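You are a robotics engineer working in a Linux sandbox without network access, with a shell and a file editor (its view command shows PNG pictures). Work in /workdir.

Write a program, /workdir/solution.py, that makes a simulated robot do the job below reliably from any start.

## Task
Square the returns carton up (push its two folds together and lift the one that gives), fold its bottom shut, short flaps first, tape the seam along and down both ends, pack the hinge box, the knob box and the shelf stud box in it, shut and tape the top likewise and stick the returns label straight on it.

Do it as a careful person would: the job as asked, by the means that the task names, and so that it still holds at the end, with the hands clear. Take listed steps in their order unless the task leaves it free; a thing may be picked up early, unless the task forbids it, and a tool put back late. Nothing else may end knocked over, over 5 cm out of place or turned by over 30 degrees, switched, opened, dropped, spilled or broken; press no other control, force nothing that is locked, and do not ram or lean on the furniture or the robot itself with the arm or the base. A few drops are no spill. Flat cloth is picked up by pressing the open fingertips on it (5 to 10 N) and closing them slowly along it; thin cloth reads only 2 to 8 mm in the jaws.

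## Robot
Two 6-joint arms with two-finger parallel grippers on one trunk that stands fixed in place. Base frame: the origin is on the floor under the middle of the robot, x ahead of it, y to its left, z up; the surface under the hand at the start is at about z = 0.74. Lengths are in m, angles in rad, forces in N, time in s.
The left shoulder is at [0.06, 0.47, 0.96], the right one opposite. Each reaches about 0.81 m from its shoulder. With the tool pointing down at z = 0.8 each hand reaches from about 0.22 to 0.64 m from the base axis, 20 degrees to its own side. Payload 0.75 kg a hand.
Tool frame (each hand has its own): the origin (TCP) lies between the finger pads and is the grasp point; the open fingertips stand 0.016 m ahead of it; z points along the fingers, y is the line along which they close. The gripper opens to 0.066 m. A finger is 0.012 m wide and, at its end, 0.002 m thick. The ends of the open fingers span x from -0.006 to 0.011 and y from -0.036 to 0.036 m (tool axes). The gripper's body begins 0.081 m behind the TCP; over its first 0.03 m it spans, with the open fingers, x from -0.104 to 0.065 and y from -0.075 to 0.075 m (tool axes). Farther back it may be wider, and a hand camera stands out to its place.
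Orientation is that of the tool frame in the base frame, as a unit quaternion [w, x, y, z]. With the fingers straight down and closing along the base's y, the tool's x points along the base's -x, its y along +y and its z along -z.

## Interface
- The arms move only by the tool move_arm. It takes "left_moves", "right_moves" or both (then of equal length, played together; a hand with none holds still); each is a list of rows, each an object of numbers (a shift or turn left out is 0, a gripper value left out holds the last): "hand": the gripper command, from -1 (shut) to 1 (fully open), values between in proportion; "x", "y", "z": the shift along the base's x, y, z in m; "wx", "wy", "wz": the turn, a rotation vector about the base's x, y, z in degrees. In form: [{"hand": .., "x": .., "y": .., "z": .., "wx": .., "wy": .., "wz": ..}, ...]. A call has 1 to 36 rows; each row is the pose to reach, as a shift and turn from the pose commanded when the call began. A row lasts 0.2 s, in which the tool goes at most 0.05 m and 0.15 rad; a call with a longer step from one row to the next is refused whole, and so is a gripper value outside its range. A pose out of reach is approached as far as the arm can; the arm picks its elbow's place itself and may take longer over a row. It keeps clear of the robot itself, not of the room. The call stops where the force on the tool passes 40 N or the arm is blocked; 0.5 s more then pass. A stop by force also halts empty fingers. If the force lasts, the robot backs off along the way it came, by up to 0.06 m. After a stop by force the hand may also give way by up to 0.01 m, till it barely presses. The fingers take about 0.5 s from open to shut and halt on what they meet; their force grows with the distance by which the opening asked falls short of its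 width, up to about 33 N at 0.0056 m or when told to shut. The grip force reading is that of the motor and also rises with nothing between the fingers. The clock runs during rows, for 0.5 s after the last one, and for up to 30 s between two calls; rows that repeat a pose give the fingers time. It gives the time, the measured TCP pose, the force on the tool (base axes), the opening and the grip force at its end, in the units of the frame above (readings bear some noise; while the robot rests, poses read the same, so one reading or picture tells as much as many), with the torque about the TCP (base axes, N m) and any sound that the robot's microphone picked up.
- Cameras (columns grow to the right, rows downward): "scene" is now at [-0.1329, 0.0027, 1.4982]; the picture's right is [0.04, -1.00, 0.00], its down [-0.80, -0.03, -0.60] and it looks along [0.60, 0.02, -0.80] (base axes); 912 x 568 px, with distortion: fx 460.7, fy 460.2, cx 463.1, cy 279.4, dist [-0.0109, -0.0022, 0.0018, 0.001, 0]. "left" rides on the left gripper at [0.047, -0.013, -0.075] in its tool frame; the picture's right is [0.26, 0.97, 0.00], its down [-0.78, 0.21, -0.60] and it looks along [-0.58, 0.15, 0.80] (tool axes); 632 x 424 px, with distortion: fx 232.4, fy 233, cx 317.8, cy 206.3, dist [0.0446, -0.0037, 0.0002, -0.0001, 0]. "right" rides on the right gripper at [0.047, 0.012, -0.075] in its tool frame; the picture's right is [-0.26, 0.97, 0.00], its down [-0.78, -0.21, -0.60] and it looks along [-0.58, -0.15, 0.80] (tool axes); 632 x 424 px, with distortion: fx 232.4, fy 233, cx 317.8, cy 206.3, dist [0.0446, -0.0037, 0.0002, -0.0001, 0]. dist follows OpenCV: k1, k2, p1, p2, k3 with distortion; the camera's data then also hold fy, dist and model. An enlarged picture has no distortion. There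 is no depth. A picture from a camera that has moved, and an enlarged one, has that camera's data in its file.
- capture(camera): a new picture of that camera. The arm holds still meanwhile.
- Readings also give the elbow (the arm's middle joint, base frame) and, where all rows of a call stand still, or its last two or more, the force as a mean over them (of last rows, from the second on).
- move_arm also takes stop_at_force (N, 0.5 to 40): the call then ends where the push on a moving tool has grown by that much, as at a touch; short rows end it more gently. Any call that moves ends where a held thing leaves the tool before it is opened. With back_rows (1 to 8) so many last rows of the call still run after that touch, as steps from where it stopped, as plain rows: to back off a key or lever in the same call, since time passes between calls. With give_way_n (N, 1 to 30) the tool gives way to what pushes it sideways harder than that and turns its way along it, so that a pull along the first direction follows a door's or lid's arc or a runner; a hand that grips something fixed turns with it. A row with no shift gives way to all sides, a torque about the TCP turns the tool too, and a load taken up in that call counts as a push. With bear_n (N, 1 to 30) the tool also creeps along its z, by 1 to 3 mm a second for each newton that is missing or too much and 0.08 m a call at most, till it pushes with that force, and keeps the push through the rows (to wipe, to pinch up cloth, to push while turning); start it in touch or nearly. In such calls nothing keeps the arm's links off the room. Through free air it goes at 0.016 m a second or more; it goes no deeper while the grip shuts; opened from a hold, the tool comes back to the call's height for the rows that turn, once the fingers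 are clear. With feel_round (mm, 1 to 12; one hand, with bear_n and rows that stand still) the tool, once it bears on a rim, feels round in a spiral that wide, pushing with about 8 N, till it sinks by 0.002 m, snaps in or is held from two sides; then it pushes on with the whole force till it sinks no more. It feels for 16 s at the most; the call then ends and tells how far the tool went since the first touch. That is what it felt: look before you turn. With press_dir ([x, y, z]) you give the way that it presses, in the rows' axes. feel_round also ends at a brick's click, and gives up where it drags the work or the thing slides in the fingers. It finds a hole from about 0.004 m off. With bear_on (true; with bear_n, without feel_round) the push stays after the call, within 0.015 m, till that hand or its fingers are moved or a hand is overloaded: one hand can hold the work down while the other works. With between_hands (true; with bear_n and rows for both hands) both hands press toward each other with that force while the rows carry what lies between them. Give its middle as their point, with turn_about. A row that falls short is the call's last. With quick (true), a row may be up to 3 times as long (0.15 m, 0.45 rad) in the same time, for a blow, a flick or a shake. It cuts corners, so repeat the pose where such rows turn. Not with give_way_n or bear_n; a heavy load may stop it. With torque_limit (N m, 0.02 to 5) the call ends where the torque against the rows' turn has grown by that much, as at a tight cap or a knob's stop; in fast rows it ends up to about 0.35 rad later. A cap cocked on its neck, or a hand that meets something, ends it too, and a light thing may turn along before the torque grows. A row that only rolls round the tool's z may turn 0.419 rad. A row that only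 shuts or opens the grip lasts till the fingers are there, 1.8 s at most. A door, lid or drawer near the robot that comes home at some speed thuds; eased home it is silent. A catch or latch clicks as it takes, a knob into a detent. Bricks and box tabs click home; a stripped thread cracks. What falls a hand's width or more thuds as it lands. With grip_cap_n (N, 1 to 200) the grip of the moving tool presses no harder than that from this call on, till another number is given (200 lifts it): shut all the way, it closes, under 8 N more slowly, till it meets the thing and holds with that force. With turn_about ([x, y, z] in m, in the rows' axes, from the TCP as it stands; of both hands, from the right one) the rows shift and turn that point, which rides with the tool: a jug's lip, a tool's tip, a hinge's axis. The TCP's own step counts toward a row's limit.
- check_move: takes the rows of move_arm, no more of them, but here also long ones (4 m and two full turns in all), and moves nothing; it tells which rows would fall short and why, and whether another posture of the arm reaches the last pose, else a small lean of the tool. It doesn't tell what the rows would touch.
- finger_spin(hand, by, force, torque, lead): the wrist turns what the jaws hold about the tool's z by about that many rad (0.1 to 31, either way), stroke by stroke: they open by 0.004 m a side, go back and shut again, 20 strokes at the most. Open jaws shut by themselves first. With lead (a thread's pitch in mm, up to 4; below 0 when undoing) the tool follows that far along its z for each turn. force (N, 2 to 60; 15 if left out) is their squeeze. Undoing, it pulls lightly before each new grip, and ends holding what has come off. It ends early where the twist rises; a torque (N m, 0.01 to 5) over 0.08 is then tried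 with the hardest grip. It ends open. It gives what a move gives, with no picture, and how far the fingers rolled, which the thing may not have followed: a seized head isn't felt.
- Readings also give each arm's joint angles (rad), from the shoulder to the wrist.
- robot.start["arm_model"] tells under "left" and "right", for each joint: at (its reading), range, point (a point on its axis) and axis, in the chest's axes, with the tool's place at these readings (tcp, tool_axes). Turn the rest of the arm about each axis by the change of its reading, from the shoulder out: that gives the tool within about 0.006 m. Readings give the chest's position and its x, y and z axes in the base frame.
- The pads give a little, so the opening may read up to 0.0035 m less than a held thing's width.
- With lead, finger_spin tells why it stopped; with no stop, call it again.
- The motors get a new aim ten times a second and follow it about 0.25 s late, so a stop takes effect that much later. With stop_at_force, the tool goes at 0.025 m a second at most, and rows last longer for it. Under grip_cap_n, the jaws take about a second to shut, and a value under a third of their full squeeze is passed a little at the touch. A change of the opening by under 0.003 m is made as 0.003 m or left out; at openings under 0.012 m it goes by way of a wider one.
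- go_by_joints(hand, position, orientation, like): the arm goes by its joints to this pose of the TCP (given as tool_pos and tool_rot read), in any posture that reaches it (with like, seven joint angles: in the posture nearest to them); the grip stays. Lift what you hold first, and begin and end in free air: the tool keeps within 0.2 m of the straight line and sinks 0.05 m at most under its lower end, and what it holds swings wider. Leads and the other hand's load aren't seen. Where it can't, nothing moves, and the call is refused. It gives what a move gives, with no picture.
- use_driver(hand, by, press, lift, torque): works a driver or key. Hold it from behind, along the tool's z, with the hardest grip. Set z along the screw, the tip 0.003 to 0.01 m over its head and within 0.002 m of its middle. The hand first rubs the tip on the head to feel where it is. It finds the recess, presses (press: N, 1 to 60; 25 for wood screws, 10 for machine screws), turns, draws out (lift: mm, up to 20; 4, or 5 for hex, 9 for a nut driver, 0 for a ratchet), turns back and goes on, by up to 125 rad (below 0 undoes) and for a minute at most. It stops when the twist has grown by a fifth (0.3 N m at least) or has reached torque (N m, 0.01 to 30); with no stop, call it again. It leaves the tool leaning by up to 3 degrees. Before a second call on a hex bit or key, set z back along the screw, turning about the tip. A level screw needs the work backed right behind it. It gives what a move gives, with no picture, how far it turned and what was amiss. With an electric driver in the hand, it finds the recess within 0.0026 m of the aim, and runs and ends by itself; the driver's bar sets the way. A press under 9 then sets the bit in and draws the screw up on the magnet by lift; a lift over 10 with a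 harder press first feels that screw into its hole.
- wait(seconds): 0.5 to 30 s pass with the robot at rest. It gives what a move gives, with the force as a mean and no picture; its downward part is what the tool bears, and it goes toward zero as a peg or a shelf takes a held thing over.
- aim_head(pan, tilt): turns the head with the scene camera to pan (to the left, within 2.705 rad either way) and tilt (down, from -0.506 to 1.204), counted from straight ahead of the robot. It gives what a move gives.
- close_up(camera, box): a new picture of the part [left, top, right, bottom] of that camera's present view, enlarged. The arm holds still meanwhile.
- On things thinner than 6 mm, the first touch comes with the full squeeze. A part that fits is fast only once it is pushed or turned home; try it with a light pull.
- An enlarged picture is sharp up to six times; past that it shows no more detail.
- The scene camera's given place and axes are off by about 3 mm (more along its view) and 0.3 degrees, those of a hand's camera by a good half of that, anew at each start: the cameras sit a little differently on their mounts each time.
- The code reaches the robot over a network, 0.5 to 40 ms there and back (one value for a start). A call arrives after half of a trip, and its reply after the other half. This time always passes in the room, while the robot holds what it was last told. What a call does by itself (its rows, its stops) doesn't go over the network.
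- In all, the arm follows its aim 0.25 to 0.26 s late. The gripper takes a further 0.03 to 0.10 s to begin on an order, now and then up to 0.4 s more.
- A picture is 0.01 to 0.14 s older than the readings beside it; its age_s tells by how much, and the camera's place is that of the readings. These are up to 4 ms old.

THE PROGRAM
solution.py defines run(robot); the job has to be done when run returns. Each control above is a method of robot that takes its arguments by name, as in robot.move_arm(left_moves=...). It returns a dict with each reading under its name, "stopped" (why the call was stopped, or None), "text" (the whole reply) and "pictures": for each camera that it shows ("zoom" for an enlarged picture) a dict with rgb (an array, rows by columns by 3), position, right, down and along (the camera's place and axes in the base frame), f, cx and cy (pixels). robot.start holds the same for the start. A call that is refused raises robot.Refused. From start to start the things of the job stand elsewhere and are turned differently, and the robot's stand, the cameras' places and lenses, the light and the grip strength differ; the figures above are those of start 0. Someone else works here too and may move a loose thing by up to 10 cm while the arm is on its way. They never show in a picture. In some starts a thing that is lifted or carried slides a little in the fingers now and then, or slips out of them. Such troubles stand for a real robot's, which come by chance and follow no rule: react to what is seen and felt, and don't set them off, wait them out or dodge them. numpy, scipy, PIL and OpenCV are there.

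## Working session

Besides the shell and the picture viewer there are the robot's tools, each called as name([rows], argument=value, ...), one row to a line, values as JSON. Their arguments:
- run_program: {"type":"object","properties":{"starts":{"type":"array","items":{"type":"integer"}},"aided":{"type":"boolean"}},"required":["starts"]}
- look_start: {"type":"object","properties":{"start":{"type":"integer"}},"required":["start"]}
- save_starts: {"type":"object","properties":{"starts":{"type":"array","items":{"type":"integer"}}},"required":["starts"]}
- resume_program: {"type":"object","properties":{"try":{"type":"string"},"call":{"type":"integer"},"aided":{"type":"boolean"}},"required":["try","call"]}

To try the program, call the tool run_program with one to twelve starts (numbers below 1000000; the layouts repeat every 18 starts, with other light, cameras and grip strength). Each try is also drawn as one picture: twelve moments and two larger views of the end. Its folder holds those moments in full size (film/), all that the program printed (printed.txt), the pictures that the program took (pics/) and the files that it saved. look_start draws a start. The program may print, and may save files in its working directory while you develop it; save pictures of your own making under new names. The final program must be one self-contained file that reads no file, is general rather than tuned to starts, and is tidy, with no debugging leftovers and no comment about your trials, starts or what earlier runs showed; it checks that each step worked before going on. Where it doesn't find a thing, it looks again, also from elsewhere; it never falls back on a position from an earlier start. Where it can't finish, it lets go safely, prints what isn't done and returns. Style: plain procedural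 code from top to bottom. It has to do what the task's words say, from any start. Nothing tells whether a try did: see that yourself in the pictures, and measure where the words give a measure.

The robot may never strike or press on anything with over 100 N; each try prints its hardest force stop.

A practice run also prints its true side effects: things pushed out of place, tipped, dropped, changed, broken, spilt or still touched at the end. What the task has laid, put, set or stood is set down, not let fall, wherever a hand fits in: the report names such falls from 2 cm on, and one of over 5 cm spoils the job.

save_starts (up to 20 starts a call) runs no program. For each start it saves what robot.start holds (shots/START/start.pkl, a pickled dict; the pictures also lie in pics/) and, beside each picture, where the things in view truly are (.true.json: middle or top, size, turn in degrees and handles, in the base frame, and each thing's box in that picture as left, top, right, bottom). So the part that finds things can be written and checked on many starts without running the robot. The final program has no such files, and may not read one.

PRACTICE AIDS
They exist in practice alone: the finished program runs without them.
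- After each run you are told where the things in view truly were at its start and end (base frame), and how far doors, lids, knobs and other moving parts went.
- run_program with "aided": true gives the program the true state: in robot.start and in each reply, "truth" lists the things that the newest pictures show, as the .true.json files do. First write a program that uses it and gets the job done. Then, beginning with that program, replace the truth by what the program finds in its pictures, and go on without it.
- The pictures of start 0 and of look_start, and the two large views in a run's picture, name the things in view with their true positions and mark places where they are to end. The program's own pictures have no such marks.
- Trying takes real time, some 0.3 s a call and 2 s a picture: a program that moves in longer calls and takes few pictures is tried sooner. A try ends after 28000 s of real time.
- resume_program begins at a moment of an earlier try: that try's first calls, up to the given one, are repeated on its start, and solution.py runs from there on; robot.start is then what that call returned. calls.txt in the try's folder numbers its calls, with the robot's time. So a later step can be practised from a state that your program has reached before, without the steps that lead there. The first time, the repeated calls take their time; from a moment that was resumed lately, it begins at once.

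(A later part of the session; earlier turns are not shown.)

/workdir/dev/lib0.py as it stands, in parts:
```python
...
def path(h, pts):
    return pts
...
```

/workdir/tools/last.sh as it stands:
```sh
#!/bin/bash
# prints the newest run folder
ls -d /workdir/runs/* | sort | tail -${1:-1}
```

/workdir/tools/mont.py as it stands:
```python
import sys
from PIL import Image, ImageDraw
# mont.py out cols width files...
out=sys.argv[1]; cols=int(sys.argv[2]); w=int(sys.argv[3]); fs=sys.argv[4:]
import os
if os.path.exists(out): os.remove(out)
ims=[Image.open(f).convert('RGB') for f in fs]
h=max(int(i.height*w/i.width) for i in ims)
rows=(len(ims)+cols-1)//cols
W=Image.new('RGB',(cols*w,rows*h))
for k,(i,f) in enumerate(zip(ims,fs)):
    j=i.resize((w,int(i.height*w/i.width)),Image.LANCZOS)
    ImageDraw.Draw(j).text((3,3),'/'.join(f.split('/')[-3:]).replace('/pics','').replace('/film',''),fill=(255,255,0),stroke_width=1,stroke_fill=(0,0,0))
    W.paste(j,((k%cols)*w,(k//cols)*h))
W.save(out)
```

View /workdir/m.png

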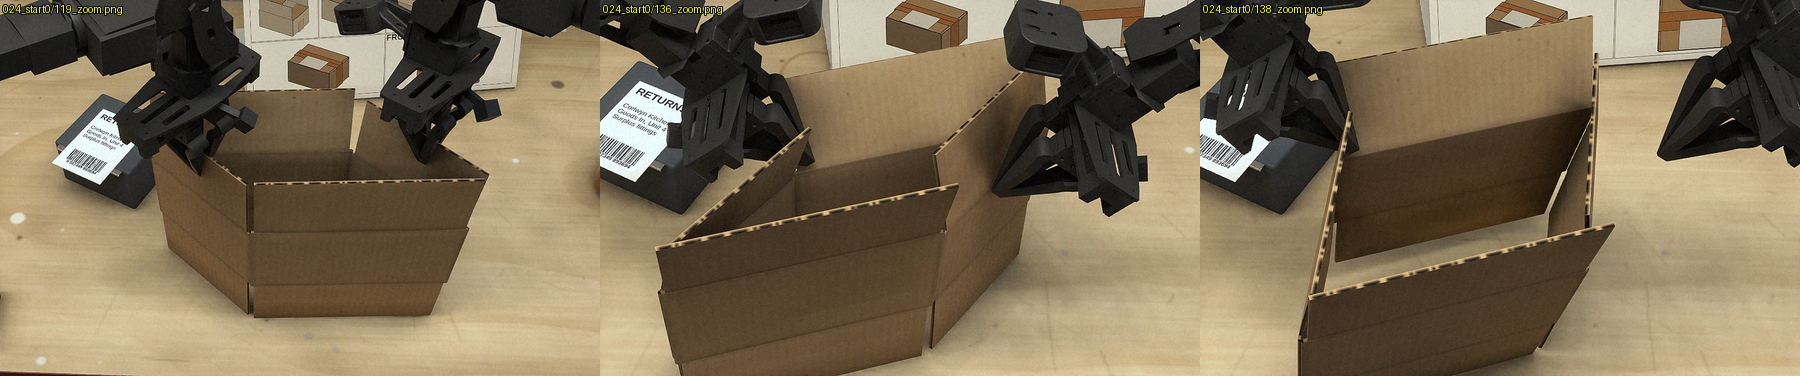

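```bash
cd /workdir; cat dev/lib0.py; cat dev/clib.py; cat b.sh p.sh
```

```text
import json, time
import numpy as np, cv2
from scipy.spatial.transform import Rotation as Rot, Slerp
np.set_printoptions(precision=4, suppress=True, linewidth=160)
S = {}
def A(*v): return np.array(v, float)
def unit(v): return np.asarray(v, float) / np.linalg.norm(v)
def rot(axis, deg): return Rot.from_rotvec(unit(axis) * np.radians(deg)).as_matrix()
X, Y, Z = np.eye(3)
DOWN = np.diag([-1., 1, -1])
def frame(z, y):
    z = unit(z); y = unit(np.asarray(y, float) - z * np.dot(y, z))
    return np.column_stack([np.cross(y, z), y, z])
def framex(z, x):
    z = unit(z); x = unit(np.asarray(x, float) - z * np.dot(x, z))
    return np.column_stack([x, np.cross(z, x), z])
def pose(h):
    r = S['r']; q = r[h + '_tool_rot']
    return np.array(r[h + '_tool_pos'], float), Rot.from_quat([q[1], q[2], q[3], q[0]]).as_matrix()
def init(robot):
    S['robot'] = robot; S['r'] = robot.start
    S['cmd'] = {h: pose(h) for h in ('left', 'right')}
    if S.get('resume'): S.update(S.pop('resume'))
def callno(): return S['robot']._n
def ori(d, lean):
    a = np.radians(lean); return framex(d * np.sin(a) - Z * np.cos(a), -d * np.cos(a) - Z * np.sin(a))
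def angle(Ra, Rb): return np.linalg.norm(Rot.from_matrix(Ra @ Rb.T).as_rotvec())
def path(h, pts):
    return pts
def move(left=None, right=None, v=0.2, w=0.7, **kw):
    """pts: list of (p, R, hand) absolute; both lists equally long"""
    plan = {h: p for h, p in (('left', left), ('right', right)) if p is not None}
    plan = {h: (p if isinstance(p, list) else [p]) for h, p in plan.items()}
    rows = {h: [] for h in plan}
    cur = {h: S['cmd'][h] for h in plan}
    for i in range(max(len(p) for p in plan.values())):
        n = 1; tg = {}
        for h, pts in plan.items():
            t = tuple(pts[min(i, len(pts) - 1)]) + (None, None)
            p = cur[h][0] if t[0] is None else np.asarray(t[0], float); R = cur[h][1] if t[1] is None else t[1]
            tg[h] = (p, R, t[2])
            n = max(n, int(np.ceil(np.linalg.norm(p - cur[h][0]) / (0.2 * v) - 1e-6)), int(np.ceil(angle(R, cur[h][1]) / (0.2 * w) - 1e-6)))
        for h in plan:
            p, R, g = tg[h]; rv = Rot.from_matrix(R @ cur[h][1].T).as_rotvec()
            for k in range(1, n + 1):
                rows[h].append((cur[h][0] + (p - cur[h][0]) * k / n, Rot.from_rotvec(rv * k / n).as_matrix() @ cur[h][1], g))
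            cur[h] = (p, R)
    N = len(next(iter(rows.values())))
    for a in range(0, N, 36):
        args = {}
        for h in plan:
            p0, R0 = S['cmd'][h]; out = []
            for p, R, g in rows[h][a:a + 36]:
                q, far = ik(h, p, R)
                if far > 0.602 or q[1] > 1.21 or q[5] > 2.19: print('LIMIT', h, np.round(p, 3), np.round(q, 2), round(far, 3))
                d = p - p0; rv = np.degrees(Rot.from_matrix(R @ R0.T).as_rotvec())
                row = dict(x=d[0], y=d[1], z=d[2], wx=rv[0], wy=rv[1], wz=rv[2])
                if g is not None: row['hand'] = g
                out.append({k: float(x) for k, x in row.items()})
            args[h + '_moves'] = out
        r = S['r'] = S['robot'].move_arm(**args, **kw)
        for h in plan:
            S['cmd'][h] = rows[h][a:a + 36][-1][:2]
        if 'short' in r['text'] or 'reach' in r['text']: print('TEXT', [l for l in r['text'].split('\n') if 'short' in l or 'reach' in l])
        if r['stopped']:
            print('STOPPED', r['stopped'])
            sync()
            break
    return r
def show(tag=''):
    r = S['r']
    for h in ('left', 'right'):
        p, R = pose(h)
        print(tag, 't=%.1f' % r['t'], h[0], p, 'err', np.round((p - S['cmd'][h][0]) * 1000, 1), '%.1fdeg' % np.degrees(angle(R, S['cmd'][h][1])), 'F', r[h + '_contact_force'], 'op', r[h + '_opening'], r[h + '_grip_force'], 'q', r[h + '_joint angles'])
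def truth(name=None):
    d = {t['name']: t for t in S['r'].get('truth', [])}
    return d if name is None else d.get(name)
def snap(cam='scene'):
    r = S['robot'].capture(camera=cam); S['cap'] = r; S['pic_' + cam] = r['pictures'][cam]
    return r['pictures'][cam]
def project(pic, P):
    d = np.asarray(P, float) - pic['position']
    z = d @ pic['along']
    return np.stack([pic['cx'] + pic['f'] * (d @ pic['right']) / z, pic['cy'] + pic['f'] * (d @ pic['down']) / z], -1)
def zoom(P, size, cam='scene', pic=None):
    pic = pic or S.get('pic_' + cam) or S['robot'].start['pictures'].get(cam) or snap(cam)
    pic = {k: (np.array(v) if k in ('position', 'right', 'down', 'along') else v) for k, v in pic.items()}
    u, v = project(pic, P); s = pic['f'] * size / ((np.asarray(P) - pic['position']) @ pic['along']) / 2
    H, W = pic['rgb'].shape[:2]
    box = [max(0, u - 1.6 * s), max(0, v - s), min(W, u + 1.6 * s), min(H, v + s)]
    r = S['robot'].close_up(camera=cam, box=[int(b) for b in box]); S['cap'] = r
    return r['pictures']['zoom']
CAMP = {'left': A(0.047, -0.013, -0.075), 'right': A(0.047, 0.012, -0.075)}
def ct(tag=''):
    d = truth(); c = d.get('returns carton')
    s = '%s #%d ' % (tag, callno())
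    if c: s += 'C %s yaw %s tilt %s | ' % (c['centre'], c['yaw'], c['tilt'])
    for n, t in sorted(d.items()):
        if 'flap' in n and abs(t['now']) > 1.5: s += '%s=%.0f ' % (''.join(w[0] for w in n.split()[2:4]), t['now'])
    s += 'th=%s ' % th()
    g = d.get('blue tape gun') if S.get('showgun') else None
    if g: s += '| G %s %s %s' % (g['centre'], g['yaw'], g['tilt'])
    print(s)
def brief(tag=''):
    r = S['r']; s = tag
    for h in ('left', 'right'):
        p, R = pose(h)
        s += ' %s %s e%s F%s o%.4f' % (h[0], np.round(p, 3), np.round((p - S['cmd'][h][0]) * 1000).astype(int), r[h + '_contact_force'], r[h + '_opening'])
    print(s, r.get('sound', ''))
def tip(P, R, g=None, off=A(0, 0, 0.016)):
    return (np.asarray(P, float) - R @ off, R, g)
def wait(s):
    S['r'] = S['robot'].wait(seconds=s)
def touch(hands, d=-Z, step=0.004, most=0.06, lag=0.005):
    """step along d until the hand stops following; returns measured TCP at touch"""
    live = list(hands); acc = {h: 0 for h in hands}
    for i in range(int(most / step)):
        p0 = {h: pose(h)[0] for h in live}
        move(**{h: (S['cmd'][h][0] + d * step, None) for h in live})
        for h in list(live):
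            went = (pose(h)[0] - p0[h]) @ d
            acc[h] = acc[h] + step - went if went < 0.5 * step else 0
            if acc[h] > lag: live.remove(h)
        if not live: break
    return not live
def sync(*hands):
    for h in hands or ('left', 'right'): S['cmd'][h] = pose(h)
def th():
    d = truth()
    for n, f in (('left wall', lambda a: a), ('right wall', lambda a: a), ('back wall', lambda a: 180 - a)):
        if 'returns carton ' + n in d: return f(d['returns carton ' + n]['now'])
def look_truth():
    snap(); S['r']['truth'] = S['cap']['truth']

def reach(left=None, right=None, tol=0.0015, n=3, **kw):
    plan = {h: p for h, p in (('left', left), ('right', right)) if p is not None}
    move(left, right, **kw)
    goal = {h: (p[-1] if isinstance(p, list) else p) for h, p in plan.items()}
    for i in range(n):
        fix = {}
        for h, g in goal.items():
            p, R = pose(h); c, Rc = S['cmd'][h]
            Rg = Rc if g[1] is None else g[1]
            if np.linalg.norm(g[0] - p) > tol or angle(Rg, R) > 0.02:
                fix[h] = (c + np.clip(g[0] - p, -0.02, 0.02), Rg @ R.T @ Rc if g[1] is not None else None)
        if not fix: break
        move(**fix)
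def rel(h, d): return (S['cmd'][h][0] + np.asarray(d, float), None)
SIDE = {'left': -1, 'right': 1}
def shoulder(h): return A(0.06, -0.47 * SIDE[h], 0.96)
def _rz(a): return np.array([[np.cos(a), -np.sin(a), 0], [np.sin(a), np.cos(a), 0], [0, 0, 1]])
def _ry(a): return np.array([[np.cos(a), 0, np.sin(a)], [0, 1, 0], [-np.sin(a), 0, np.cos(a)]])
def ik(h, p, R, near=None):
    """joint angles and wrist distance"""
    s = SIDE[h]; w = np.asarray(p) - 0.2 * R[:, 2] - shoulder(h); d = np.linalg.norm(w); dd = min(d, 0.6055)
    az = np.arctan2(w[1], w[0]); down = np.arctan2(np.hypot(w[0], w[1]), w[2])
    up = down - np.arccos((0.3059 ** 2 + dd * dd - 0.09) / (2 * 0.3059 * dd))
    fore = down + np.arccos((0.09 + dd * dd - 0.3059 ** 2) / (2 * 0.3 * dd))
    M = (_rz(az) @ _ry(fore)).T @ R
    b = np.arccos(np.clip(M[2, 2], -1, 1)); a = np.arctan2(M[1, 2], M[0, 2]); c = np.arctan2(M[2, 1], -M[2, 0])
    wrap = lambda x: (x + np.pi) % (2 * np.pi) - np.pi
    sols = [A(s * az, up - 0.1974, 0, fore - up + 0.1974, s * a, b, s * c), A(s * az, up - 0.1974, 0, fore - up + 0.1974, s * wrap(a + np.pi), -b, s * wrap(c + np.pi))]
    q = sols[0] if near is None else min(sols, key=lambda q: np.abs(q - near).sum())
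    return q, d
def carton():
    """centre, u (left to right), n (front to back), t (to top), theta"""
    d=truth(); c=d['returns carton']; a=np.radians(c['yaw']); u=A(np.cos(a),np.sin(a),0)
    w=[d[k] for k in ('returns carton left wall','returns carton back wall','returns carton right wall') if k in d]
    t=unit(-np.array(w[0]['axis'])); u=unit(u-t*(u@t)); n=np.cross(u,t); T=np.radians(th())
    O=np.array(c['centre'])+0.00175*n+0.075*(np.cos(T)*u+np.sin(T)*n)
    return O,u,n,t,th()
def cs(tag=''):
    O,u,n,t,T=carton(); s='%s #%d O%s u%.0f t%s th%.1f '%(tag,callno(),np.round(O,3),np.degrees(np.arctan2(u[1],u[0])),np.round(t,2),T)
    for k,f in sorted(truth().items()):
        if 'flap' in k and abs(f['now'])>1.5: s+='%s=%.0f '%(''.join(w[0] for w in k.split()[2:4]),f['now'])
    print(s,'FL',np.round(S['r']['left_contact_force']).astype(int),'FR',np.round(S['r']['right_contact_force']).astype(int),S['r'].get('sound',''))
def side_hand(d,m,beta):
    b=np.radians(beta); return framex(d*np.cos(b)-m*np.sin(b),-(m*np.cos(b)+d*np.sin(b)))
CORNER=A(-0.004,0,0.016)
def pair(C,u,rho,beta,gap,g=None):
    f=np.cross(Z,u); m=Z*np.cos(np.radians(rho))+f*np.sin(np.radians(rho))
    return tip(C-u*(0.1135+gap),side_hand(u,m,beta),g,CORNER),tip(C+u*(0.1135+gap),side_hand(-u,m,beta),g,CORNER)
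def both(pts,**kw): return move(left=[p[0] for p in pts],right=[p[1] for p in pts],**kw)
def hd(deg): return A(np.cos(np.radians(deg)),np.sin(np.radians(deg)),0)
def pinch_pair(O,u,T,lean,g=None,up=0.0,sgn=1):
    """standing carton; T = wall angle; sgn=+1 bottom up"""
    n=np.cross(Z,u)*sgn; e=np.cos(np.radians(T))*u+np.sin(np.radians(T))*n; k=np.cross(e,Z)*sgn; out=[]
    for s in (-1,1):
        l=np.radians(lean); f=Z*np.cos(l)+k*s*np.sin(l)
        out.append((O+u*s*0.1115+Z*(0.048+up)+f*0.057,framex(-f,-e*sgn),g))
    return out
def short_pair(O,u,ang,r,beta=52):
    a=np.radians(ang); out=[]
    for s in (-1,1):
        H=O+Z*0.048+u*s*0.11; d=-u*s
        P=H+r*(d*np.sin(a)+Z*np.cos(a))+0.0035*(-d*np.cos(a)+Z*np.sin(a))
        k=np.clip((ang-30)/50,0,1)
        out.append(tip(P,side_hand(d,Z,beta),-1,A(-0.006+0.017*k,0,0.016)))
    return out
#!/bin/bash
# b.sh [-r rundir call] files...   (dev build with harness)
cd /workdir; B=0; ST=""
if [ "$1" = "-r" ]; then B=$3; ST=$(python3 -c "
import pickle,base64
d=pickle.loads(pickle.load(open('$2/states.pkl','rb'))[$3]); d.pop('resume',None)
print(base64.b64encode(pickle.dumps(d)).decode())"); shift 3; fi
cat "$@" dev/harness.py > solution.py; echo "_BASE = $B; _STATE = '$ST'" >> solution.py; python3 -m py_compile solution.py && echo built
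#!/bin/bash
# p.sh cols width [first last] [rundir] : montage of the program's pictures of the newest run
cd /workdir; d=${5:-$(tools/last.sh)}
f=$(ls $d/pics/*.png | grep -v '/000_' | grep -E "${PAT:-.}" | sed -n "${3:-1},${4:-99}p")
python3 tools/mont.py m.png $1 $2 $f
```

```bash
cd /workdir; cat dev/glib.py; echo ------; cat dev/e11.py; echo ------; cat dev/e9.py; echo -----; cat dev/e7.py; echo ----; cat dev/e8.py; ls dev runs
```

```text
from scipy.optimize import least_squares
GA=-0.046
ROLLER=A(0.1415,-0.0505,0)
def gun_true():
    g=truth('blue tape gun'); c=np.array(g['centre']); d=c-np.array(g['handles'][0]); p,Rt=pose('right')
    R0=Rt@np.diag([-1.,1,-1])
    def f(v):
        R=Rot.from_rotvec(v).as_matrix()@R0
        return np.r_[(R@A(0.093,0.0175,0)-d)/0.0007,(np.degrees(np.arccos(R[2,2]))-g['tilt'])/0.4,((np.degrees(np.arctan2(R[1,0],R[0,0]))-g['yaw']+180)%360-180)/0.4*np.hypot(R[0,0],R[1,0]),v*2]
    R=Rot.from_rotvec(least_squares(f,A(.01,.01,.01)).x).as_matrix()@R0
    return c+R@ROLLER,R
def learn_grip():
    P,R=gun_true(); p,Rt=pose('right'); S['grip']=(Rt.T@(P-p),Rt.T@R)
def gun_rot(tilt,h=X):
    t=np.radians(tilt); a=h*np.cos(t)-Z*np.sin(t); b=h*np.sin(t)+Z*np.cos(t)
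    return np.column_stack([a,b,np.cross(a,b)])
def gun_at(P,R,g=None):
    o,Rg=S['grip']; Rt=R@Rg.T
    return (np.asarray(P,float)-Rt@o,Rt,g)
def gun(P,tilt,h=X,g=None): return gun_at(P,gun_rot(tilt,h),g)
def gt(tag=''):
    if truth('blue tape gun'):
        p,Rt=pose('right'); P,R=gun_true()
        print(tag,'#%d'%callno(),'roller',np.round(P,3),'tilt %.0f side %.0f head %.0f'%(np.degrees(np.arctan2(-R[2,0],R[2,1])),np.degrees(np.arcsin(R[2,2])),np.degrees(np.arctan2(R[0,2],-R[1,2]))),'slip',np.round(np.degrees(Rot.from_matrix(Rt.T@R@DOWN).as_rotvec())), 'F',S['r']['right_contact_force'],S['r']['right_opening'],S['r'].get('sound',''))
    for n,t in truth().items():
        if 'tape' in n and 'gun' not in n: print(t)
def pick_gun():
    g=truth('blue tape gun'); c=np.array(g['centre']); Rg=rot(Z,g['yaw']); P=c+Rg@A(GA,-0.0175,0); R=Rg@DOWN
    reach(right=(P+Z*0.05,R,0.4)); move(right=rel('right',-Z*0.054),v=0.06)
    move(right=[(None,None,-1)]*4); gt('grip'); learn_grip()
    Q=A(0,-0.010,-0.029); Q0=c+Rg@(ROLLER+Q); R1=gun_rot(40,rot(Z,-30)@X); rv=Rot.from_matrix(R1@Rg.T).as_rotvec(); pts=[]
    for s in np.linspace(0.1,0.7,7):
        R=Rot.from_rotvec(rv*s).as_matrix()@Rg; pts.append(gun_at(Q0-R@Q+Z*0.004,R))
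    move(right=pts,w=0.4); gt('rolled')
    move(right=gun_at(Q0+A(-0.05,0.03,0.1),R1),w=0.4); gt('up')
------
def run(robot):
    init(robot); look_truth()
    O,u,n,t,T=carton()
    L,R=pinch_pair(O,u,T,15,0.6)
    move(left=(L[0]+A(-0.02,0.06,0.05),L[1],0.6),right=rel('right',A(-0.05,-0.03,0.01)))
    reach(left=(L[0]+Z*0.04,L[1]),right=(R[0]+Z*0.04,R[1],0.6)); move(left=rel('left',-Z*0.04),right=rel('right',-Z*0.04),v=0.08); cs('pre'); look_truth()
    both([pinch_pair(O,u,T,15,-1)]*4,grip_cap_n=20); cs('pinch')
    O=A(0.37,-0.05,0.866); u=hd(-90)
    both([pinch_pair(O,u,90,5,-1,0.005)],v=0.08); cs('moved')
    for T in (120,143,90):
        both([pinch_pair(O,u,T,5,-1,0.005)]); cs(str(T))
        if T>140: zoom(O+Z*0.05,0.4)
    both([pinch_pair(O,u,90,0,-1,-0.002)]);both([pinch_pair(O,u,90,0,0.3,-0.002)]*3); cs('open')
    move(left=rel('left',Z*0.04),right=rel('right',Z*0.04)); cs('up')
    O,u,n,t,T=carton()
    L,R=short_pair(O,u,-25,0.06)
    move(left=(L[0]+Z*0.07,L[1],-1),right=(R[0]+Z*0.07,R[1],-1))
    reach(left=L,right=R); cs('pre')
    for ang,r in ((20,0.05),(55,0.045),(90,0.04),(115,0.038),(135,0.038)):
        both([short_pair(O,u,ang,r)],v=0.06); cs(str(ang))
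    brief(); zoom(O+Z*0.05,0.3)
    move(left=rel('left',Z*0.08-u*0.04),right=rel('right',Z*0.08+u*0.04),v=0.08); cs('up'); zoom(O+Z*0.05,0.3)
------
def flap_hand(H,f,u,g=None,out=0.055):
    return (H+f*out,framex(-f,u),g)
def run(robot):
    init(robot); look_truth()
    O,u,n,t,T=carton(); e=np.cos(np.radians(T))*u+np.sin(np.radians(T))*n
    H=O+0.076*e-0.05*t; h=H[2]-0.74; F=lambda a,t: -t*np.cos(np.radians(a))+Z*np.sin(np.radians(a))
    move(left=(A(0.3,0.2,1.0),DOWN),right=(A(0.3,-0.4,1.0),DOWN,1))
    p,R,_=flap_hand(H,F(25,t),u); p=H-t*0.055+Z*0.008
    move(right=(p-t*0.06+Z*0.1,R)); reach(right=(p-R[:,2]*0.05,R)); move(right=rel('right',R[:,2]*0.05),v=0.08); cs('in'); show()
    move(right=[flap_hand(H,F(25,t),u,-1)]*4,grip_cap_n=20); cs('pinch'); zoom(O,0.35)
    D=np.hypot(0.175,h); W=A(0.39,-0.14,0.74); u1=hd(-90); t1=np.cross(Z,u1)
    P=W-t1*h/2
    a0=np.radians(75); a1=np.arctan2(0.175,-h)
    H1=P-t1*D*np.cos(a0)+Z*D*np.sin(a0)
    for k in (0.5,1):
        move(right=flap_hand(H+(H1-H)*k,F(25+55*k,t1),u1),v=0.08); cs('lift')
    zoom(W+Z*0.1,0.4)
    for k in (0.25,0.5,0.75,1):
        a=a0+(a1-a0)*k
        move(right=flap_hand(P-t1*D*np.cos(a)+Z*D*np.sin(a),F(80+10*k,t1),u1),v=0.08); cs('arc'); brief()
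    move(right=[(None,None,0.3)]*3); cs('open'); zoom(W+Z*0.1,0.4)
    move(right=rel('right',Z*0.06)); cs()
-----
def grasp_rot(yaw, want):
    a=(yaw-want+90)%180-90+want
    return rot(Z,a)@DOWN
def park(name, to):
    b=truth(name); c=np.array(b['centre']); R=grasp_rot(b['yaw'],-40)
    reach(left=(c+Z*0.075,R,1))
    move(left=rel('left',-Z*0.07),v=0.08); brief('down')
    move(left=[(None,None,-1)]*3,grip_cap_n=15); brief('grip')
    move(left=rel('left',Z*0.1)); print(truth(name)['centre'],truth(name)['yaw'],truth(name)['tilt']); brief('up')
    Rp=rot(Z,0)@DOWN
    move(left=[(A(*to,0.87),Rp)]); reach(left=(A(*to,c[2]+0.02),Rp)); move(left=rel('left',-Z*0.02),v=0.05)
    move(left=[(None,None,1)]*3); move(left=rel('left',Z*0.1)); print(truth(name)['centre'],truth(name)['yaw'])
def run(robot):
    init(robot)
    move(left=(A(0.3,0.3,0.95),DOWN),right=(A(0.35,-0.45,0.95),DOWN))
    look_truth()
    park('hinge box',(0.3,0.42)); park('knob box',(0.3,0.33))
    x=0.375
    def ori(d,lean):
        a=np.radians(lean); return framex(d*np.sin(a)-Z*np.cos(a),-d)
    RL=ori(-Y,45); RR=ori(Y,30)
    move(left=tip(A(x,-0.005,0.85),RL,1),right=tip(A(x,-0.41,0.85),RR,1))
    reach(left=tip(A(x,-0.005,0.76),RL,1),right=tip(A(x,-0.41,0.76),RR,1)); brief()
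    touch(['left','right'],lag=0.003); brief('touch')
    move(left=rel('left',Z*0.004),right=rel('right',Z*0.004)); brief()
    move(left=rel('left',-Y*0.02),right=rel('right',Y*0.03),v=0.05); brief(); ct()
    move(right=rel('right',A(0,0.012,0.05)),v=0.05); brief(); ct()
    for i in range(12):
        move(left=rel('left',-Y*0.003),right=rel('right',A(0,0.005,0.003)),v=0.05); brief(); ct()
        if th()>8 or S['r']['stopped']: break
    zoom(A(x,-0.15,0.78),0.35)
----
def run(robot):
    init(robot)
    RL=ori(-Y,45); RR=ori(Y,30)
    S['cmd']={'left':(pose('left')[0]-A(.020,.027,.001),RL),'right':(pose('right')[0]-A(.006,-.039,.001),RR)}
    look_truth()
    move(left=rel('left',A(0.01,0.018,0)),right=rel('right',A(0,-0.028,0)),v=0.05); brief(); ct()
    x=0.388
    PL=S['cmd']['left'][0]+RL@A(0,0,0.016); PR=S['cmd']['right'][0]+RR@A(0,0,0.016)
    t0=np.radians(24.6); B=PR-0.15*A(0,-np.cos(t0),np.sin(t0))
    for t_ in (40,55,70,80,90):
        t=np.radians(t_); k=(t_-25)/65
        move(left=tip(PL,ori(-Y,45+5*k)),right=tip(B+0.15*A(0,-np.cos(t),np.sin(t)),ori(Y,30+25*k)),v=0.05); brief(str(t_)); ct()
    zoom(A(x,-0.15,0.8),0.35)
    for t_,g in ((97,30),(105,22),(115,15),(125,10),(130,8)):
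        t=np.radians(t_); d=np.sqrt(.22**2+.15**2+2*.22*.15*np.cos(t)); al=np.arctan2(.15*np.sin(t),.22+.15*np.cos(t)); phi=al-np.radians(g)
        L=B+0.22*A(0,np.cos(phi),np.sin(phi)); L+=PL-(B+0.22*Y)
        R=B+0.15*A(0,-np.cos(t-phi),np.sin(t-phi))
        move(left=tip(L,ori(-Y,50+np.degrees(phi)*0.5)),right=tip(R,ori(Y,60)),v=0.04); brief(str(t_)); ct()
        if t_ in (115,130): zoom(A(x,-0.15,0.8),0.35)
    for t_,g in ((115,15),(105,22),(97,36),(90,34),(80,32),(70,28),(60,24)):
        t=np.radians(t_); d=np.sqrt(.22**2+.15**2+2*.22*.15*np.cos(t)); al=np.arctan2(.15*np.sin(t),.22+.15*np.cos(t)); phi=max(0,al-np.radians(g))
        L=B+0.22*A(0,np.cos(phi),np.sin(phi)); L+=PL-(B+0.22*Y)
        R=B+0.15*A(0,-np.cos(t-phi),np.sin(t-phi))
        move(left=tip(L,ori(-Y,50+np.degrees(phi)*0.5)),right=tip(R,ori(Y,60)),v=0.04); ct(str(t_))
    move(right=rel('right',A(0,-0.06,0))); ct()
    wait(3); ct()
    zoom(A(x,-0.15,0.8),0.35)
dev:
clib.py
e1.py
e10.py
e11.py
e2.py
e3.py
e4.py
e5.py
e6.py
e7.py
e8.py
e9.py
g1.py
g2.py
glib.py
harness.py
kin.py
lib0.py

runs:
002_start0
003_start0
004_start0
005_start0
006_start0
007_start0
008_start0
009_start0
010_start0
011_start0
011_start1
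011_start2
011_start3
011_start4
011_start5
011_start6
011_start7
011_start8
012_start0
013_start0
014_start0
015_start0
016_start0
017_start0
018_start0
019_start0
020_start0
021_start9
022_start0
023_start0
024_start0
```

View /workdir/start0/pics/000_scene.png

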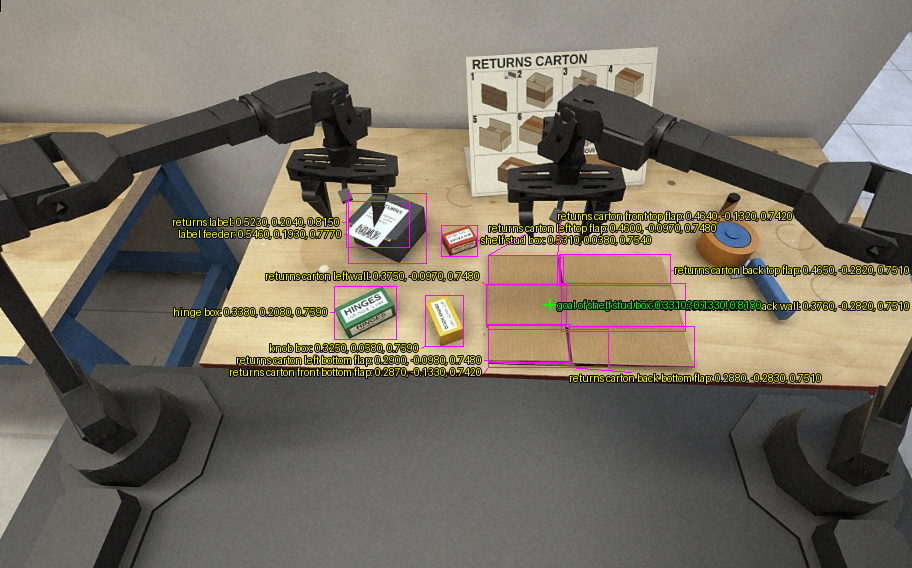

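```bash
cd /workdir; cat dev/harness.py; cat runs/024_start0/printed.txt | cut -c1-220; ls runs/024_start0 runs/024_start0/pics; python3 -c "
import json
d=json.load(open('shots/0/pics/000_scene.true.json')) if __import__('os').path.exists('shots/0/pics/000_scene.true.json') else None
print(json.dumps(d)[:5000])"; ls shots/0
```

```text
# ---- development harness ----
import pickle as _pk, base64 as _b64
_run = run
class _Spy:
    def __init__(s, robot, n):
        s._r = robot; s._n = n; s.start = robot.start; s.Refused = robot.Refused; s._log = {}
    def _keep(s):
        s._log[s._n] = _pk.dumps({k: v for k, v in S.items() if k not in ('robot', 'r', 'cap', 'reading') and not k.startswith('pic')})
    def __getattr__(s, name):
        f = getattr(s._r, name)
        def g(**kw):
            s._keep(); r = f(**kw); s._n += 1; s.last = r
            return r
        return g
def run(robot):
    spy = _Spy(robot, _BASE)
    S['resume'] = _pk.loads(_b64.b64decode(_STATE)) if _STATE else None
    try: _run(spy)
    finally:
        spy._keep(); _pk.dump(spy._log, open('states.pkl', 'wb'))
pre #90 O[ 0.368 -0.136  0.866] u-91 t[-0. -0. -1.] th83.4 bb=-14  FL [ 5 -7  2] FR [1 0 1] 
pinch #92 O[ 0.367 -0.135  0.866] u-91 t[-0. -0. -1.] th82.9 bb=-14 ft=2 lb=-12 rb=-12  FL [-1 -1  3] FR [-1  1  1] 
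moved #93 O[ 0.368 -0.053  0.868] u-90 t[-0.   -0.01 -1.  ] th88.1 bb=-14 lb=-3 rb=-5  FL [ 3 -8  0] FR [-2  1 -1] 
120 #94 O[ 0.368 -0.05   0.868] u-90 t[ 0.01 -0.02 -1.  ] th118.0 bb=-14 rb=-5  FL [ 2 -7  0] FR [-2  0 -1] 
143 #95 O[ 0.367 -0.052  0.869] u-88 t[ 0.02 -0.02 -1.  ] th135.0 bb=-14 rb=-5  FL [-1 -4  0] FR [ 0  1 -2] 
90 #97 O[ 0.368 -0.046  0.868] u-88 t[-0.    0.01 -1.  ] th87.7 bb=-14 lb=-3 rb=-4  FL [-3  0 -2] FR [3 6 0] 
open #99 O[ 0.369 -0.048  0.866] u-90 t[-0. -0. -1.] th88.4 bb=-14  FL [-2  3 -2] FR [-2 -2  0] 
up #100 O[ 0.369 -0.048  0.866] u-90 t[-0. -0. -1.] th88.4 bb=-14  FL [-4  6 -2] FR [-1 -1 -1] 
pre #105 O[ 0.369 -0.046  0.866] u-90 t[-0. -0. -1.] th87.2 bb=-14  FL [-2  0  0] FR [-1  1  0] 
20 #106 O[ 0.369 -0.048  0.866] u-90 t[-0. -0. -1.] th86.3 bb=-14 lb=6 rb=6  FL [-2  6  0] FR [-2 -6  1] 
55 #107 O[ 0.33  -0.04   0.866] u-72 t[-0. -0. -1.] th52.5 bb=-19 lb=4 rb=31  FL [-3  6  1] FR [-1 -5  3] 
90 #108 O[ 0.342 -0.028  0.866] u-73 t[-0. -0. -1.] th41.2 bb=-29 bt=3 fb=-9 lb=14 rb=35  FL [-4 13 12] FR [ -2 -10  13] 
115 #109 O[ 0.349 -0.024  0.866] u-73 t[-0. -0. -1.] th38.6 bb=-36 bt=6 fb=-11 lb=15 rb=35 rt=-3  FL [-1 10 18] FR [ 0 -9 18] 
135 #110 O[ 0.353 -0.018  0.866] u-73 t[-0. -0. -1.] th34.3 bb=-37 bt=7 fb=-13 lb=17 rb=16 rt=-4  FL [ 2  6 24] FR [ 0 -5 11] 
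 l [0.383 0.032 0.943] e[14 -2 34] F[1.6, 5.9, 23.9] o0.0000 r [ 0.375 -0.131  0.925] e[ 7 -1 16] F[-0.2, -5.2, 11.1] o0.0000 
up #112 O[ 0.338 -0.007  0.881] u-69 t[ 0.16  0.11 -0.98] th64.4 bb=-35 lb=6 rb=16  FL [ 0  0 -3] FR [-1  0 -2] 
runs/024_start0:
calls.txt
film
film.png
pics
printed.txt
solution.py
states.pkl

runs/024_start0/pics:
106_scene.json
106_scene.png
113_scene.json
113_scene.png
119_zoom.json
119_zoom.png
136_zoom.json
136_zoom.png
138_zoom.json
138_zoom.png
{"time_s": 0.0, "things": [{"name": "returns carton", "centre": [0.375, -0.132, 0.742], "size": [0.22, 0.101, 0.004], "yaw": -90.0, "tilt": 0, "foot_top_z": [0.74, 0.743]}, {"name": "hinge box", "centre": [0.338, 0.208, 0.759], "size": [0.1, 0.052, 0.038], "yaw": -56.0, "tilt": 0, "foot_top_z": [0.74, 0.778], "box": [334, 286, 396, 339]}, {"name": "returns carton inside", "top": [0.331, -0.133, 0.818], "size": [0.208, 0.138], "yaw": -90.0}, {"name": "knob box", "centre": [0.325, 0.058, 0.759], "size": [0.08, 0.045, 0.038], "yaw": 24.0, "tilt": 0, "foot_top_z": [0.74, 0.778], "box": [425, 295, 463, 346]}, {"name": "shelf stud box", "centre": [0.531, 0.038, 0.754], "size": [0.065, 0.042, 0.028], "yaw": 117.0, "tilt": 0, "foot_top_z": [0.74, 0.768], "box": [441, 225, 477, 256]}, {"name": "returns label", "centre": [0.523, 0.204, 0.815], "size": [0.076, 0.114, 0.0], "yaw": -117.0, "tilt": 0, "foot_top_z": [0.814, 0.816], "box": [346, 201, 409, 247]}, {"name": "returns carton left wall", "centre": [0.375, -0.097, 0.748], "moves": "turns", "axis": [-1.0, -0.01, 0.0], "pivot": [0.376, -0.172, 0.749], "now": 2.0, "shut_open": [90.0, 0.0], "box": [486, 284, 566, 325]}, {"name": "returns carton left bottom flap", "centre": [0.29, -0.098, 0.748], "handles": [[0.261, -0.122, 0.749]], "moves": "turns", "axis":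 [0.01, -1.0, 0.03], "pivot": [0.328, -0.097, 0.748], "now": 0.0, "shut_open": [90.0, 0.0], "box": [488, 324, 569, 362]}, {"name": "returns carton front bottom flap", "centre": [0.287, -0.133, 0.742], "handles": [[0.257, -0.097, 0.742]], "moves": "turns", "axis": [-0.01, 1.0, 0.0], "pivot": [0.325, -0.133, 0.742], "now": 0.0, "shut_open": [90.0, 0.0], "box": [488, 329, 608, 367]}, {"name": "label feeder", "centre": [0.546, 0.193, 0.777], "size": [0.12, 0.118, 0.075], "yaw": -117.0, "tilt": 0, "foot_top_z": [0.74, 0.815], "box": [348, 193, 426, 263]}, {"name": "returns carton left top flap", "centre": [0.46, -0.097, 0.748], "handles": [[0.49, -0.096, 0.748]], "moves": "turns", "axis": [-0.01, 1.0, -0.03], "pivot": [0.422, -0.097, 0.748], "now": 0.0, "shut_open": [90.0, 0.0], "box": [488, 255, 560, 284]}, {"name": "returns carton front top flap", "centre": [0.464, -0.132, 0.742], "handles": [[0.494, -0.131, 0.742]], "moves": "turns", "axis": [0.01, -1.0, 0.0], "pivot": [0.426, -0.132, 0.742], "now": 0.0, "shut_open": [90.0, 0.0], "box": [557, 257, 563, 284]}, {"name": "returns carton back wall", "centre": [0.376, -0.282, 0.751], "moves": "turns", "axis": [-1.0, -0.01, 0.0], "pivot": [0.377, -0.392, 0.749], "now": 178.0, "shut_open": [90.0, 0.0], "box": [561, 283, 685, 331]}, {"name": "returns carton back bottom flap", "centre": [0.288, -0.283, 0.751], "handles": [[0.258, -0.319, 0.751]], "moves": "turns", "axis": [0.01, -1.0, 0.0], "pivot": [0.326, -0.283, 0.751], "now": 0.0, "shut_open": [90.0, 0.0], "box": [569, 326, 694, 367]}, {"name": "returns carton back top flap", "centre": [0.465, -0.282, 0.751], "handles": [[0.495, -0.281, 0.751]], "moves": "turns", "axis": [-0.01, 1.0, 0.0], "pivot": [0.427, -0.282, 0.751], "now": 0.0, "shut_open": [90.0, 0.0], "box": [559, 254,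 670, 285]}]}
pics
start.pkl
```

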